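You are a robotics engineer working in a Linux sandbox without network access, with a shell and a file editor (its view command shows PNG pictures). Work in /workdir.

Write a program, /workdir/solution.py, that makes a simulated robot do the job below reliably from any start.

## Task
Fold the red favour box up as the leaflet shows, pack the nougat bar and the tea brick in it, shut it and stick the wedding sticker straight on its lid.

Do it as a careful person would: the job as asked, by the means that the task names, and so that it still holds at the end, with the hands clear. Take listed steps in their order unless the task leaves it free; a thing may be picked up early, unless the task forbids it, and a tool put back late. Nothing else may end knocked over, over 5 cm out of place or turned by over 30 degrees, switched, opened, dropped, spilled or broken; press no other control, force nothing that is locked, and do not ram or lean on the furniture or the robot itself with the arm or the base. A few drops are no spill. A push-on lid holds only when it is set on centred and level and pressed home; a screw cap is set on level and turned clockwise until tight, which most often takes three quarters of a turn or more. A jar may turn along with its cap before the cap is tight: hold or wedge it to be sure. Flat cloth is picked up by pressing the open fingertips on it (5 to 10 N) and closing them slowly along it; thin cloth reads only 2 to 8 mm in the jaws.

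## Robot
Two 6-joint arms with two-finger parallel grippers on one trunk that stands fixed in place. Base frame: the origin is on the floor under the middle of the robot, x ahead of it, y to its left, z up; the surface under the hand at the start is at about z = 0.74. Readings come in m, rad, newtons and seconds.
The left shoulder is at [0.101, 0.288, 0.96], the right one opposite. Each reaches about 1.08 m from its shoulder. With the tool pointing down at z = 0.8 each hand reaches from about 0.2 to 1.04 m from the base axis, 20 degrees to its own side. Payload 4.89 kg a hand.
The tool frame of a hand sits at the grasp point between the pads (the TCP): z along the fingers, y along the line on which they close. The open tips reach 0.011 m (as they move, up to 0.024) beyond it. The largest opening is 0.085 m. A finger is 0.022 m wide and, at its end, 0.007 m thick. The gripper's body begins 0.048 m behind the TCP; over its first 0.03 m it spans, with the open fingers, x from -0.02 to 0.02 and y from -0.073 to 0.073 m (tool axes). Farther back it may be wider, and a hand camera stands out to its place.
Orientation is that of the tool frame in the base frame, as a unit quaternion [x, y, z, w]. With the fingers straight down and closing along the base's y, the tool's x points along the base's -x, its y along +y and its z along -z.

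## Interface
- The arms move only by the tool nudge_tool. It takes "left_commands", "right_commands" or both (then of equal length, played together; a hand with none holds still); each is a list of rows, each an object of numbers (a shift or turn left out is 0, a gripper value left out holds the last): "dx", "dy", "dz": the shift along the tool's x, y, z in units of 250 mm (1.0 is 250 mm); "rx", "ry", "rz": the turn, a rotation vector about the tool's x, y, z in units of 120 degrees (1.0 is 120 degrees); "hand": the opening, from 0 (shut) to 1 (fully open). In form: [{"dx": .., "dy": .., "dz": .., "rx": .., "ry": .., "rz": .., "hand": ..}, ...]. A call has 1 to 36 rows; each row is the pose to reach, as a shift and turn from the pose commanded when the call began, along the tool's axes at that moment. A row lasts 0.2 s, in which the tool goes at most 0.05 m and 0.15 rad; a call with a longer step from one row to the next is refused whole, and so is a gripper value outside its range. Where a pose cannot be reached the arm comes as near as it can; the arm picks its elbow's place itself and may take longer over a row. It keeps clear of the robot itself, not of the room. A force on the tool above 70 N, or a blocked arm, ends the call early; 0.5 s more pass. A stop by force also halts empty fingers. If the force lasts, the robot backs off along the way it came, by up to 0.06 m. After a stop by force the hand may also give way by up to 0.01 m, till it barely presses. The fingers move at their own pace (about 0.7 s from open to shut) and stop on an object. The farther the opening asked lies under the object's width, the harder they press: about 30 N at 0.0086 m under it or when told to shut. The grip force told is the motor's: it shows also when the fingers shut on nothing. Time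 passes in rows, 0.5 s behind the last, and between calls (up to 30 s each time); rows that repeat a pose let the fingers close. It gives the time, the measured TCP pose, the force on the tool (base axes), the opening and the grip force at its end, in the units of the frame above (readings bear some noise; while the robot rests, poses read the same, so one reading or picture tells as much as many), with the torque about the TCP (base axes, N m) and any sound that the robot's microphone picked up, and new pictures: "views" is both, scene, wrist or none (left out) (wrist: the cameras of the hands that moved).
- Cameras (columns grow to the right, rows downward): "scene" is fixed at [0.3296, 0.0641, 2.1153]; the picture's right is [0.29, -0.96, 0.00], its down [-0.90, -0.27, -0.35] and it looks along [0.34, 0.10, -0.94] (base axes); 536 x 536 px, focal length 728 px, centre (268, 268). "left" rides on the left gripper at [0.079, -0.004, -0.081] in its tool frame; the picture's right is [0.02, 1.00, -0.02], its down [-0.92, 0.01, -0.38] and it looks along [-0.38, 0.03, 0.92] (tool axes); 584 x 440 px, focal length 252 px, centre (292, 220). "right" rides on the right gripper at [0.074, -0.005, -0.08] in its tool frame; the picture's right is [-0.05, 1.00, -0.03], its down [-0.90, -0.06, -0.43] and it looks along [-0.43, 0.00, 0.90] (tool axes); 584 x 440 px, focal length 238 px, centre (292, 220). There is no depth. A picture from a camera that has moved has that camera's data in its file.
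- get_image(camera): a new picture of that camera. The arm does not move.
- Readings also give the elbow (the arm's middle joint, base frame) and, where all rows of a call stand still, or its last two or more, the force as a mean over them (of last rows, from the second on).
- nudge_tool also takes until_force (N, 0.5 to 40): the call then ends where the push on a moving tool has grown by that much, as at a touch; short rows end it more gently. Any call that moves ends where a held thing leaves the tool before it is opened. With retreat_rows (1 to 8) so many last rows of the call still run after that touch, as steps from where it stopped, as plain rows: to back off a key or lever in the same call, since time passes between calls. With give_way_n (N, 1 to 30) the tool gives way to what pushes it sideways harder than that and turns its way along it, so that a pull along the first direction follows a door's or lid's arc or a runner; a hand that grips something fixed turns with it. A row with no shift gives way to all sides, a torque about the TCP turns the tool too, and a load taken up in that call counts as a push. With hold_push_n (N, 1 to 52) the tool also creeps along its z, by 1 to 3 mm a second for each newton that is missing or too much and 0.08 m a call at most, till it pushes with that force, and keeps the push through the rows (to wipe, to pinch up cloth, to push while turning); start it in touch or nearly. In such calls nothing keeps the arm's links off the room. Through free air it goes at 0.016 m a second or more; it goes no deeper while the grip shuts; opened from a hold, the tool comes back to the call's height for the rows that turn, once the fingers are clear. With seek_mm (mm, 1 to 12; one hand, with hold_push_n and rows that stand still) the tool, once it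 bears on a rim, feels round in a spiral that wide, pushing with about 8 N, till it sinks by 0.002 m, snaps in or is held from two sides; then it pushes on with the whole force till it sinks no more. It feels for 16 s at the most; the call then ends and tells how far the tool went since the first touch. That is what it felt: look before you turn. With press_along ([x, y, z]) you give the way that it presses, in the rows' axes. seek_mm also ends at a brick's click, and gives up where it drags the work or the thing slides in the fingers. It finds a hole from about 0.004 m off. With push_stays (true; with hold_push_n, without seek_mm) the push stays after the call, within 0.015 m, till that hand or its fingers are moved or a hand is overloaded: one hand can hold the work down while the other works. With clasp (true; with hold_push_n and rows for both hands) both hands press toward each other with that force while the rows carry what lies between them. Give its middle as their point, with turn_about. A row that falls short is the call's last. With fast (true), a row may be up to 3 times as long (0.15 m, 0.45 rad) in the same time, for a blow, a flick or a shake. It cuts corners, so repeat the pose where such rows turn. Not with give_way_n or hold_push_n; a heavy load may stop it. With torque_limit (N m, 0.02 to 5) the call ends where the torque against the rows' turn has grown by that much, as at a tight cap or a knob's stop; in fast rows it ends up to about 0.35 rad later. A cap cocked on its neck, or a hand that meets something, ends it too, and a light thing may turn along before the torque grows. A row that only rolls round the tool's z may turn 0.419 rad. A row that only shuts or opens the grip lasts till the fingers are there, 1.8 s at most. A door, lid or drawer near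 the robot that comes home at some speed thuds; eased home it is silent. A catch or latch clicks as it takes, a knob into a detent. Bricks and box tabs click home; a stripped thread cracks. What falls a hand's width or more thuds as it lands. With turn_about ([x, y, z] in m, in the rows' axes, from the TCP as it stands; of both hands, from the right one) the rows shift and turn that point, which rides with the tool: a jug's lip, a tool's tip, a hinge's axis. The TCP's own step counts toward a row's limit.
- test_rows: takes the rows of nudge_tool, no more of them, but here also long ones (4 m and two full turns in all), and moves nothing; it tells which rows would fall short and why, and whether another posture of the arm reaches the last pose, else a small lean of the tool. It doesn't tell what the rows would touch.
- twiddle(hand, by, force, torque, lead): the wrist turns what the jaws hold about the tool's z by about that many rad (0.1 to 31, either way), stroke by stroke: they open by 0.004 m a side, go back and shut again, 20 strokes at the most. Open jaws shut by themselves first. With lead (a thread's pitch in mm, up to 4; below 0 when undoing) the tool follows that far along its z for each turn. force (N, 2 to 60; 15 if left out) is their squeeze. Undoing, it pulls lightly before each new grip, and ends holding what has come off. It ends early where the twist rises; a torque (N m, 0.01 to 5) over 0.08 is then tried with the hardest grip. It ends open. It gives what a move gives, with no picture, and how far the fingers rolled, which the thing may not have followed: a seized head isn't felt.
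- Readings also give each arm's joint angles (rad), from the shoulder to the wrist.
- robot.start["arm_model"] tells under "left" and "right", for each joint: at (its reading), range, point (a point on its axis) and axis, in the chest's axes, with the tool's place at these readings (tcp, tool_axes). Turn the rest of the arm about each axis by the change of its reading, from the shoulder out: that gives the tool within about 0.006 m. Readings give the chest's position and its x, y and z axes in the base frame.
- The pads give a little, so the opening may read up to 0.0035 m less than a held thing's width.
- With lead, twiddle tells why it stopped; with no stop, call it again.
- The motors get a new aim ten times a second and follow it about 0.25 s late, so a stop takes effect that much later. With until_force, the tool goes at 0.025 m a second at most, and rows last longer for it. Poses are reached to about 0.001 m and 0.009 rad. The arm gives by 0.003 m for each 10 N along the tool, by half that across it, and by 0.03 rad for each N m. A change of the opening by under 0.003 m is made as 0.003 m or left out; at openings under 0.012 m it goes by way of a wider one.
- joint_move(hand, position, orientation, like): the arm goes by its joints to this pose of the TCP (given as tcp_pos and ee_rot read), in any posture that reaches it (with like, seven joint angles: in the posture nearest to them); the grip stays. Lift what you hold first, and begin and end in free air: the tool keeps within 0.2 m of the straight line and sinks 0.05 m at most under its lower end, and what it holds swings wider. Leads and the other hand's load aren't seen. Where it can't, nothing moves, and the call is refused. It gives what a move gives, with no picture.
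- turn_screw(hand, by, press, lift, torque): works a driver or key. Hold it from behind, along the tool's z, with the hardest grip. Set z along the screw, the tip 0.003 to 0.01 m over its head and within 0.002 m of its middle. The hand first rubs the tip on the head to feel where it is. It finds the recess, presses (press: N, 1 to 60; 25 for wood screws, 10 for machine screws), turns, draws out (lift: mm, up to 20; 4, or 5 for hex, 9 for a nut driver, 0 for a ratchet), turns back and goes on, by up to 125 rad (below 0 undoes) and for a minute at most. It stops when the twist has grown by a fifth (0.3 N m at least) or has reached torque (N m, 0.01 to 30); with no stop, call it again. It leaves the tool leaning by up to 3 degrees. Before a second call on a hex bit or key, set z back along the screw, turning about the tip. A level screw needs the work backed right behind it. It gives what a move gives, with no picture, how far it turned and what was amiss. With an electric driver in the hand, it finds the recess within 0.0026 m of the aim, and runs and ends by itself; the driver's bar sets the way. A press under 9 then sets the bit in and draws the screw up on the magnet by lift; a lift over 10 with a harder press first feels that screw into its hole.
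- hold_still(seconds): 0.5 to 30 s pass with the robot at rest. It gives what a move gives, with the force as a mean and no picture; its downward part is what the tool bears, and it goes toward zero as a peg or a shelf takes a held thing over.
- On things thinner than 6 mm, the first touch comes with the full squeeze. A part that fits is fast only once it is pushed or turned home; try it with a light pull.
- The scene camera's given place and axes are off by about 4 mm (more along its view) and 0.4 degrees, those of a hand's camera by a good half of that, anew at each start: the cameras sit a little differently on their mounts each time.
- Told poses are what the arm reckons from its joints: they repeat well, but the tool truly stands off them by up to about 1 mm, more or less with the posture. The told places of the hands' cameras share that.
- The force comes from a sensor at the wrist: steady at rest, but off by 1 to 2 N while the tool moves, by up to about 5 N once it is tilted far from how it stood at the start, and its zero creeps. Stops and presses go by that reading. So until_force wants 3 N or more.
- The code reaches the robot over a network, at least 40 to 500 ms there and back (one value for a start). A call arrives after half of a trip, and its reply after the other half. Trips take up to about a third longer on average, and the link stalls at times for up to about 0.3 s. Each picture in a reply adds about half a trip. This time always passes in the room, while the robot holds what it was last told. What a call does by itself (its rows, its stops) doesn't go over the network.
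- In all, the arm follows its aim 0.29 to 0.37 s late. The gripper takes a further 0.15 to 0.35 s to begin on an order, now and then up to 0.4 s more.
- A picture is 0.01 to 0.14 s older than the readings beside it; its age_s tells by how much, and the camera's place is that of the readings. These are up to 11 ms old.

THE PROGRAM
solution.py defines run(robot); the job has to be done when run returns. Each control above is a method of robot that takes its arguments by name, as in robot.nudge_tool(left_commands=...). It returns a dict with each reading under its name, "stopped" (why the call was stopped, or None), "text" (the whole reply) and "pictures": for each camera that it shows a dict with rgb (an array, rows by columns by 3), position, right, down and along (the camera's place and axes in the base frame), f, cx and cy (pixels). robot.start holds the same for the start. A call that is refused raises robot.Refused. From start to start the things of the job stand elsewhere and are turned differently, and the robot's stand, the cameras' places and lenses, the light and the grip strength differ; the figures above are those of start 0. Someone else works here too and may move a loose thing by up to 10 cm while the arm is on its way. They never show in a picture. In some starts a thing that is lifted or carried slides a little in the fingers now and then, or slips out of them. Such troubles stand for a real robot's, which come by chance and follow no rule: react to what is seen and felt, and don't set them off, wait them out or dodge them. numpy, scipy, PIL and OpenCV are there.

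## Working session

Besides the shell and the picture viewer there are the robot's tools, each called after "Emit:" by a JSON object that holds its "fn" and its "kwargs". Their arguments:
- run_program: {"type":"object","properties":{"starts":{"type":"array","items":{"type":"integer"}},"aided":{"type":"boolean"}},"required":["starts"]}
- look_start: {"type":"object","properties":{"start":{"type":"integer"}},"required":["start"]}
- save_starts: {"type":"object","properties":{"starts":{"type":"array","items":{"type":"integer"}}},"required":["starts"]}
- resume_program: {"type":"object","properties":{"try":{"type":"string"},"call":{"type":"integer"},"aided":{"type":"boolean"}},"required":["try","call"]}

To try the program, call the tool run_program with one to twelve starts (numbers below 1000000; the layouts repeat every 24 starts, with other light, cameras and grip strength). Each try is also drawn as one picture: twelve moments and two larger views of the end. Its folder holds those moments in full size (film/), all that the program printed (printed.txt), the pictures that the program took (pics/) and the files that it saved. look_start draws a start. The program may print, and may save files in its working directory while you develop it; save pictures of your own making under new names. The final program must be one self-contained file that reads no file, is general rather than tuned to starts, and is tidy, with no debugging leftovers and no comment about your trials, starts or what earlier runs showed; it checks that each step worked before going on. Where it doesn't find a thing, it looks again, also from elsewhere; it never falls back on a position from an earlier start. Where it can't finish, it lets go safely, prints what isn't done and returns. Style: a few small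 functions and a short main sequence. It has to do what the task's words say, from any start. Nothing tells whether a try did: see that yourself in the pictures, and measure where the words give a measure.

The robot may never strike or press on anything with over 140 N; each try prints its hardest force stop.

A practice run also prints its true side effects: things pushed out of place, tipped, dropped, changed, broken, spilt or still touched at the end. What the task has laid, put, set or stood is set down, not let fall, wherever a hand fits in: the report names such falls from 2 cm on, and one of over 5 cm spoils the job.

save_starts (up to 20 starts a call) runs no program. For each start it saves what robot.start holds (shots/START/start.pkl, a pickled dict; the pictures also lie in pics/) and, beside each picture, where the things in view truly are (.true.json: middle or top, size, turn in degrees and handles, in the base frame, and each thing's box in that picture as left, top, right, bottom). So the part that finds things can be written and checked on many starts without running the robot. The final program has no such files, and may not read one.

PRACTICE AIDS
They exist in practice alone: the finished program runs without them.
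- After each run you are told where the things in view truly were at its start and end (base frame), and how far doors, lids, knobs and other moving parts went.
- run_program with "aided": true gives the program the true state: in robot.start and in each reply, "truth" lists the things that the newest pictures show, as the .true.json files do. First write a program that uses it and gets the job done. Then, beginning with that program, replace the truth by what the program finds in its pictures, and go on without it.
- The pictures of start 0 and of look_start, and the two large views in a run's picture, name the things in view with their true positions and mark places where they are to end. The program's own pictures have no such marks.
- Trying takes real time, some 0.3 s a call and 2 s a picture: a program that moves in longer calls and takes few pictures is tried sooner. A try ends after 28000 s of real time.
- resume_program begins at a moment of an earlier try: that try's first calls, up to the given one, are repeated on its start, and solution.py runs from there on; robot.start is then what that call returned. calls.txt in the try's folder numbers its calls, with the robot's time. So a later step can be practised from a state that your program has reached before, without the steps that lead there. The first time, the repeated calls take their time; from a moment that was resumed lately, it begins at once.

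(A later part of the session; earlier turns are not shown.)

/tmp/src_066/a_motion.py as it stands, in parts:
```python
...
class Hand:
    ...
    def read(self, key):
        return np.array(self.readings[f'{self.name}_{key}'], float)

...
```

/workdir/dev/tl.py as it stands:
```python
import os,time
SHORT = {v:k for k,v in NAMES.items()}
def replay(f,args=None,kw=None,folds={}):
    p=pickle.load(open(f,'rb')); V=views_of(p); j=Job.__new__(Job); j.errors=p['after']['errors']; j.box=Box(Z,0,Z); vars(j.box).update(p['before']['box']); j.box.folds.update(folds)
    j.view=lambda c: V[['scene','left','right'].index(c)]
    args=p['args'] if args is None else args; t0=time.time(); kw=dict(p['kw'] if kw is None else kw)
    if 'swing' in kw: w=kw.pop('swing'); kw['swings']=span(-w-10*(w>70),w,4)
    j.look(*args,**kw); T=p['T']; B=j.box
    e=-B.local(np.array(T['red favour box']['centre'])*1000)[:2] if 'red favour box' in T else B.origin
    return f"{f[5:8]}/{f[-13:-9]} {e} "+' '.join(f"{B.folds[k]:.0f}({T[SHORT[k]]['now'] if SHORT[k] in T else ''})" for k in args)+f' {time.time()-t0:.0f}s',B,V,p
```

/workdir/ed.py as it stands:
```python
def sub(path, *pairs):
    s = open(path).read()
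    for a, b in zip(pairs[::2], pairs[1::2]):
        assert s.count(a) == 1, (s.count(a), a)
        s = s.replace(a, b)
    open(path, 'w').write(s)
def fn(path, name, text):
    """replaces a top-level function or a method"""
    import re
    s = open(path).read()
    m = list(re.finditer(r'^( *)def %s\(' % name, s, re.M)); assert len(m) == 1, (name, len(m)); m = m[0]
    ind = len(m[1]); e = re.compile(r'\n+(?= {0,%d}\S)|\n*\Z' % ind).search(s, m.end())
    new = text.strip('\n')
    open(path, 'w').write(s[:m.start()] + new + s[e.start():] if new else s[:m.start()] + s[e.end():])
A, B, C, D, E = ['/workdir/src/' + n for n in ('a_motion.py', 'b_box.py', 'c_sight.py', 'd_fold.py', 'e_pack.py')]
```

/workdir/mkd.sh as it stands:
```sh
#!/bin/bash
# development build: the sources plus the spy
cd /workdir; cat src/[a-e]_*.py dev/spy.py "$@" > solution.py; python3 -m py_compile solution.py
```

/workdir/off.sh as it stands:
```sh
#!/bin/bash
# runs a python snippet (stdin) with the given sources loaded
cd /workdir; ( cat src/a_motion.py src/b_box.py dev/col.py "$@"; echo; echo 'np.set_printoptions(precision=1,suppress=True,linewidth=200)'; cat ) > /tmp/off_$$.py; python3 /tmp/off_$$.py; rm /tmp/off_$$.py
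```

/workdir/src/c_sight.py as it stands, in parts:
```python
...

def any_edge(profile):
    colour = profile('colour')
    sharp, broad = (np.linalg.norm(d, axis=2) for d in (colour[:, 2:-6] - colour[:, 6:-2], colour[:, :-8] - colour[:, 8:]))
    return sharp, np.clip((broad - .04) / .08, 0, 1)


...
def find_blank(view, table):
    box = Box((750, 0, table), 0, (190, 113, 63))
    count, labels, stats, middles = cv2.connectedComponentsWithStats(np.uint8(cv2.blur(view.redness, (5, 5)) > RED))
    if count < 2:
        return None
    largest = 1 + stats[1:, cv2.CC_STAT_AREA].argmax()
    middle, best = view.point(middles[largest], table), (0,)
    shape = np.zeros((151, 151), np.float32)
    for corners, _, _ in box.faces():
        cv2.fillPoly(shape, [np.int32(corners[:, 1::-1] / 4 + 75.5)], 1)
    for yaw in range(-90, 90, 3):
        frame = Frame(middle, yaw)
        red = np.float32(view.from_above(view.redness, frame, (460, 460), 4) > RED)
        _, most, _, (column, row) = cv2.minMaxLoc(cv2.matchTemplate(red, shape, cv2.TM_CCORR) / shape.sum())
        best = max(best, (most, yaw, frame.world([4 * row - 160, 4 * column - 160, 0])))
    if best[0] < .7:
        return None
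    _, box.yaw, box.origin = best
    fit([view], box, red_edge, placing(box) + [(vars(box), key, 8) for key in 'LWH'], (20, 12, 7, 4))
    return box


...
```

View /workdir/runs/067_start78/film.png

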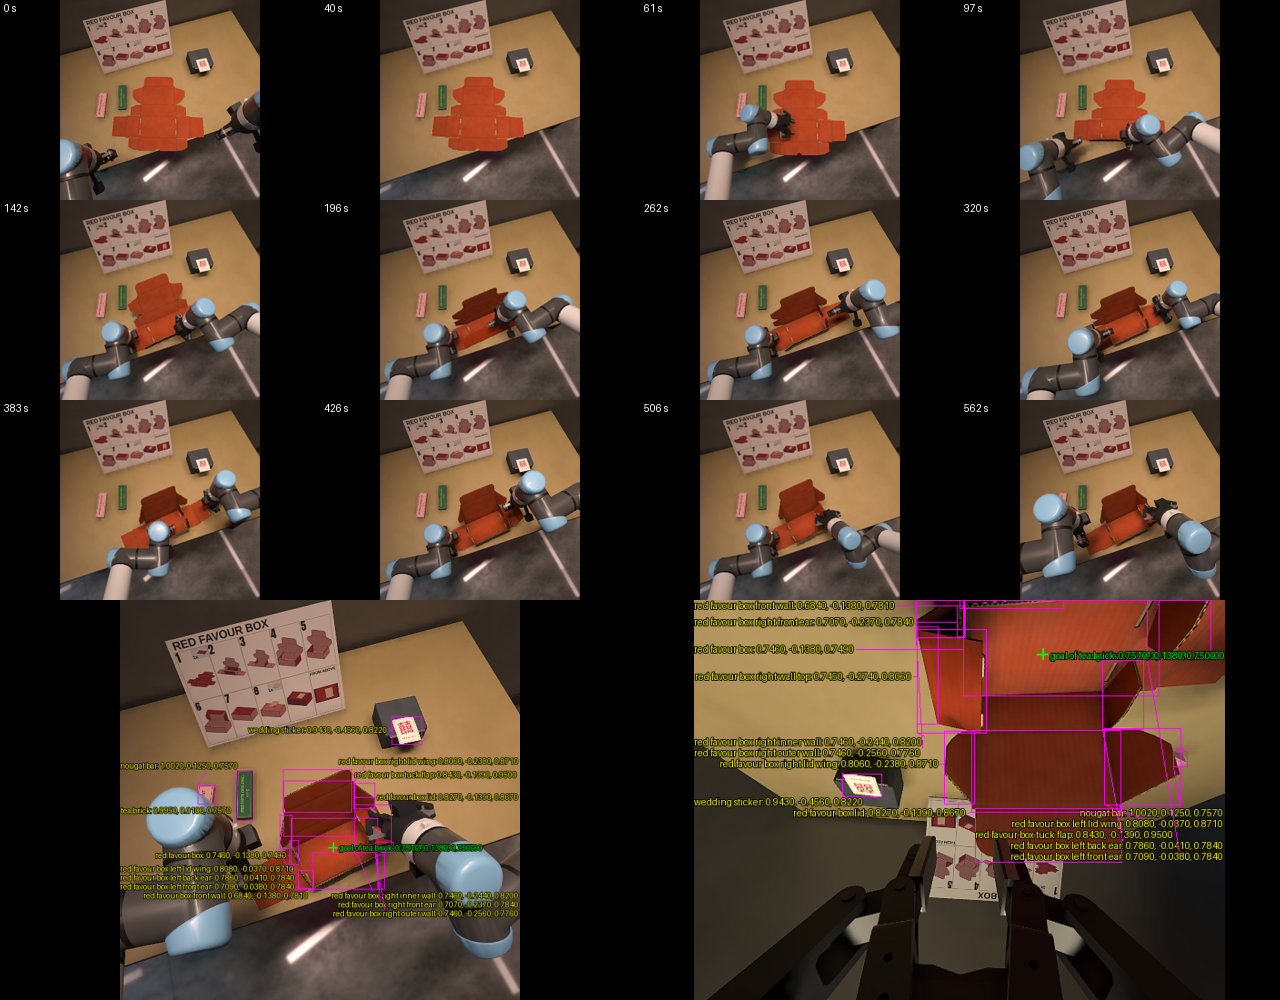

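```bash
cd /workdir; ls runs/067_start78 runs/067_start78/pics | tr '\n' ' '; cut -c1-150 runs/067_start78/calls.txt | sed -n '100,240p' | head -20; cat mont.py; cat reg.sh; cat dev/x.py
```

```text
runs/067_start78: calls.txt film film.png pics printed.txt solution.py  runs/067_start78/pics: 000_left.json 000_left.png 000_right.json 000_right.png 000_scene.json 000_scene.png 003_scene.json 003_scene.png 005_left.json 005_left.png 008_left.json 008_left.png 012_right.json 012_right.png 014_right.json 014_right.png 025_scene.json 025_scene.png 026_scene.json 026_scene.png 027_scene.json 027_scene.png 028_scene.json 028_scene.png 036_scene.json 036_scene.png 037_left.json 037_left.png 038_right.json 038_right.png 045_scene.json 045_scene.png 046_left.json 046_left.png 047_right.json 047_right.png 058_scene.json 058_scene.png 059_left.json 059_left.png 060_right.json 060_right.png 088_scene.json 088_scene.png 089_left.json 089_left.png 090_right.json 090_right.png 101_scene.json 101_scene.png 102_left.json 102_left.png 103_right.json 103_right.png 115_scene.json 115_scene.png 116_left.json 116_left.png 117_right.json 117_right.png 119_scene.json 119_scene.png 120_left.json 120_left.png 121_right.json 121_right.png 127_scene.json 127_scene.png 128_left.json 128_left.png 129_right.json 129_right.png 130_scene.json 130_scene.png 131_left.json 131_left.png 132_right.json 132_right.png 139_scene.json 139_scene.png 140_left.json 140_left.png 141_right.json 141_right.png 154_scene.json 154_scene.png 155_left.json 155_left.png 156_right.json 156_right.png 162_scene.json 162_scene.png 163_left.json 163_left.png 164_right.json 164_right.png 165_scene.json 165_scene.png 166_left.json 166_left.png 167_right.json 167_right.png 174_scene.json 174_scene.png 175_left.json 175_left.png 176_right.json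 176_right.png 189_scene.json 189_scene.png 190_left.json 190_left.png 191_right.json 191_right.png 208_scene.json 208_scene.png 209_left.json 209_left.png 210_right.json 210_right.png 224_scene.json 224_scene.png 225_left.json 225_left.png 226_right.json 226_right.png 100 214.4 s get_image
101 225.2 s nudge_tool
102 229.8 s nudge_tool
103 233.7 s nudge_tool
104 235.5 s nudge_tool
105 235.5 s get_image
106 235.6 s get_image
107 235.7 s get_image
108 240.9 s get_image
109 241.1 s get_image
110 241.2 s get_image
111 246.6 s nudge_tool
112 254.5 s nudge_tool
113 257.2 s nudge_tool
114 259.9 s nudge_tool
115 261.6 s nudge_tool
116 261.7 s get_image
117 261.8 s get_image
118 261.9 s get_image
119 276.6 s nudge_tool
import sys,glob
from PIL import Image, ImageDraw
out=sys.argv[1]; cols=int(sys.argv[2]); sc=float(sys.argv[3]); fs=sys.argv[4:]
ims=[Image.open(f).convert('RGB') for f in fs]
w=int(max(i.width for i in ims)*sc); h=int(max(i.height for i in ims)*sc)
W=Image.new('RGB',(cols*w,((len(ims)+cols-1)//cols)*h))
for k,im in enumerate(ims):
    im=im.resize((int(im.width*sc),int(im.height*sc)),Image.BICUBIC); ImageDraw.Draw(im).text((3,3),fs[k].split('/')[-1],fill=(255,255,0))
    W.paste(im,((k%cols)*w,(k//cols)*h))
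W.save(out)
#!/bin/bash
export OMP_NUM_THREADS=1 OPENBLAS_NUM_THREADS=1; /workdir/off.sh src/c_sight.py dev/tr.py dev/tl.py dev/sh.py dev/reg.py


def main(robot):
    job = Job(robot); job.resume('060_start42/0210_rep.pkl'); job.TOL = 1.5
    box = job.box; side = LEFT if ('outer', LEFT) in box.folds else RIGHT; hand = job.hand[side]
    def at(out, up):
        return (-6, side * (box.L / 2 + out + 11), box.H + up), tool(-90 * side, -12), 0
    hand.move(box, at(-15, 10), at(0, 20), at(60, 20), step=10)
    roll_inner_wall(job, side)
    rep = lambda t: job.rep(t + ' %.1f/%.0f' % (hand.width, hand.read('grasp_force')), 's' + hand.name[0], [side])
    def at(gap, up=0):
        return (box.W / 2 - 26, side * (box.L / 2 + 2 - max(gap, 11) / 2), box.H - 37 + up), tool(0, -40), gap
    hand.clicks = 0
    for k, wide in enumerate((30, 24, 24, 24, 24)):
        hand.move(box, at(wide), STILL, step=3, turn=4); rep('leant')
        hand.move(box, at(14, 1), at(11, 2), at(0, 5), *[STILL] * 5, step=.5)
        hand.shift(box, .15 * hand.force(box)[1] * Y); rep('shut')
        hand.push(box, -Z, 50, *[STILL] * 12, push_stays=True)
        hand.grip(24)
        hand.push(box, -Z, 50, *[STILL] * 15); rep('open')
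        hand.shift(box, 30 * Z); rep('eased')
        here = hand.tip(box)
        hand.push(box, -Z, 50, *[STILL] * 5, push_stays=True); hand.grip(13); rep('test1')
        hand.grip(24); hand.shift(box, 30 * Z)
        hand.move(box, ((0, here[1], box.H - 12),), step=10); rep('top')
        rep('test2 %s' % hand.touch(box, side * 18 * Y, 8))
        hand.move(box, ((0, here[1], box.H - 12),), step=10)
        if hand.clicks >= 2:
            break
```

```bash
cd /workdir; P=runs/067_start78/pics; python3 mont.py v/a.png 3 0.8 $P/139_scene.png $P/140_left.png $P/141_right.png $P/208_scene.png $P/209_left.png $P/210_right.png $P/224_scene.png $P/225_left.png $P/226_right.png; sed -n '195,240p' runs/067_start78/calls.txt | tr '\n' ';'; ls runs/067_start78/film; cat runs/067_start78/printed.txt
```

```text
195 425.9 s get_image;196 426.0 s get_image;197 430.4 s nudge_tool;198 433.9 s nudge_tool;199 435.6 s nudge_tool;200 441.4 s nudge_tool;201 444.0 s nudge_tool;202 447.5 s nudge_tool;203 455.6 s nudge_tool;204 456.6 s nudge_tool;205 459.5 s nudge_tool;206 467.4 s nudge_tool;207 468.5 s nudge_tool;208 469.4 s nudge_tool;209 477.4 s nudge_tool;210 478.3 s nudge_tool;211 480.0 s nudge_tool;212 486.9 s nudge_tool;213 487.8 s nudge_tool;214 495.8 s nudge_tool;215 497.4 s nudge_tool;216 499.2 s nudge_tool;217 504.7 s nudge_tool;218 505.7 s nudge_tool;219 513.6 s nudge_tool;220 514.5 s nudge_tool;221 516.3 s nudge_tool;222 521.4 s nudge_tool;223 522.3 s nudge_tool;224 530.2 s nudge_tool;225 531.1 s nudge_tool;226 532.9 s nudge_tool;227 537.0 s nudge_tool;228 538.6 s nudge_tool;229 546.5 s nudge_tool;230 548.3 s nudge_tool;231 549.5 s nudge_tool;232 550.9 s nudge_tool;233 552.1 s nudge_tool;234 553.8 s nudge_tool;235 554.9 s nudge_tool;236 557.1 s nudge_tool;237 559.3 s nudge_tool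;238 560.4 s nudge_tool;239 562.0 s nudge_tool;00_0s.png
01_40s.png
02_61s.png
03_97s.png
04_142s.png
05_196s.png
06_262s.png
07_320s.png
08_383s.png
09_426s.png
10_506s.png
11_562s.png
Stopped: the tabs of a side wall do not click home. Not done: folding the box, packing the bars, shutting the lid, putting the sticker on, parking the hands.
```

View /workdir/v/a.png

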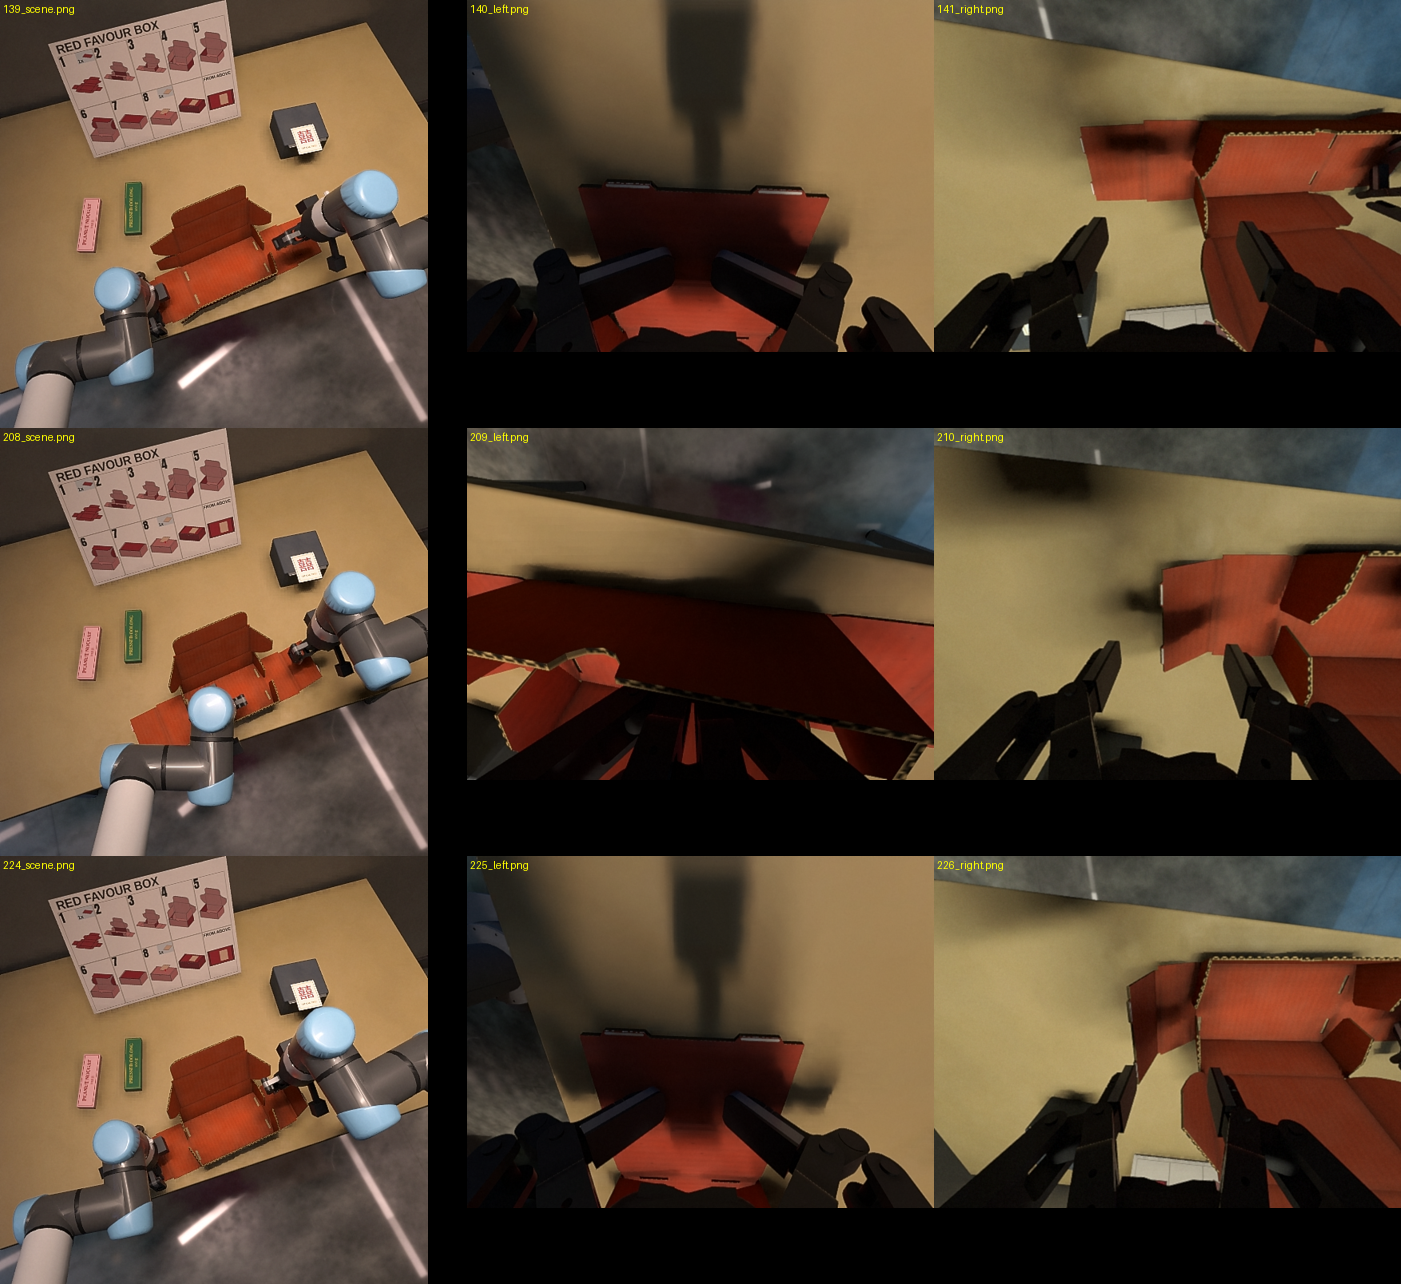

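```bash
cd /workdir; grep -n "any_edge" -r src dev | head; python3 - <<'E'
from ed import *
fn(C,'any_edge','')
sub(C,'count, labels, stats, middles =','count, _, stats, middles =')
s=open(C).read()
import re
s=re.sub(r'\n{4,}','\n\n\n',s); open(C,'w').write(s)
E
./mkd.sh; cat brief.py
```

```text
src/c_sight.py:121:def any_edge(profile):
"""short form of the logs of a run: drops what went as usual"""
import re,sys,glob
for d in sorted(glob.glob(f'/workdir/runs/{sys.argv[1]}*')):
    out=[]
    for l in open(d+'/log.txt'):
        l=l.strip()
        if l.startswith('survey'): out.append(re.sub(r'\.\d|survey| err.*LWH','',l.split('] [')[0] if 'LWH' in l else l)); continue
        m=re.match(r'#(\d+) (\S+) ?(.*)',l)
        if not m: out.append(l); continue
        n,w,r=m.groups()
        if 'heard: click' in r: out.append('k'*r.count('click')); continue
        if w in ('pressed','held','carried','over','peeled','borne','above') or (w=='in' and not r.startswith('box')):
            b=re.search(r'box \S+',r); out+= [f'#{n} {w} {b[0]}'] if b else []; continue
        if w=='shut': out.append(f'#{n} shut '+' '.join([r.split()[0]]+re.findall(r'box \S+|[FB]=\d+',r))); continue
        if w=='down': out.append('down z'+r.split()[0].split(',')[2]); continue
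        if w=='closed': out.append('closed '+' '.join(re.findall(r'box \S+|lid=\S+',r))); continue
        if w in ('pinched','aloft'): out.append(w+' '+' '.join(x.split('/',1)[1] if w=='pinched' else x[2:] for x in re.findall(r'w \S+',r))); continue
        if w=='in': out.append('in '+r[4:].split('|')[0].strip()); continue
        if re.match(r'(fold_|overfold|raise_|take_|slide_|shut_lid|stick_on|change|pack$|aim|is_folded)',w) and ':' not in w:
            r=re.sub(r'\(-?\d+\)(?!!!)','',r); r=re.sub(r' ?[LR][bf]e=-\d+(?![\d(])','',r).replace('|','').strip()
            if r: out.append((f'#{n} ' if '!!' in r or 'mv' in r or 'err' in r or 'tilt' in r else '')+re.sub(' +',' ',r))
            continue
        out.append(l.replace('draw_to_edge','edge'))
    print(d.split('/')[-1],'; '.join(out))
```

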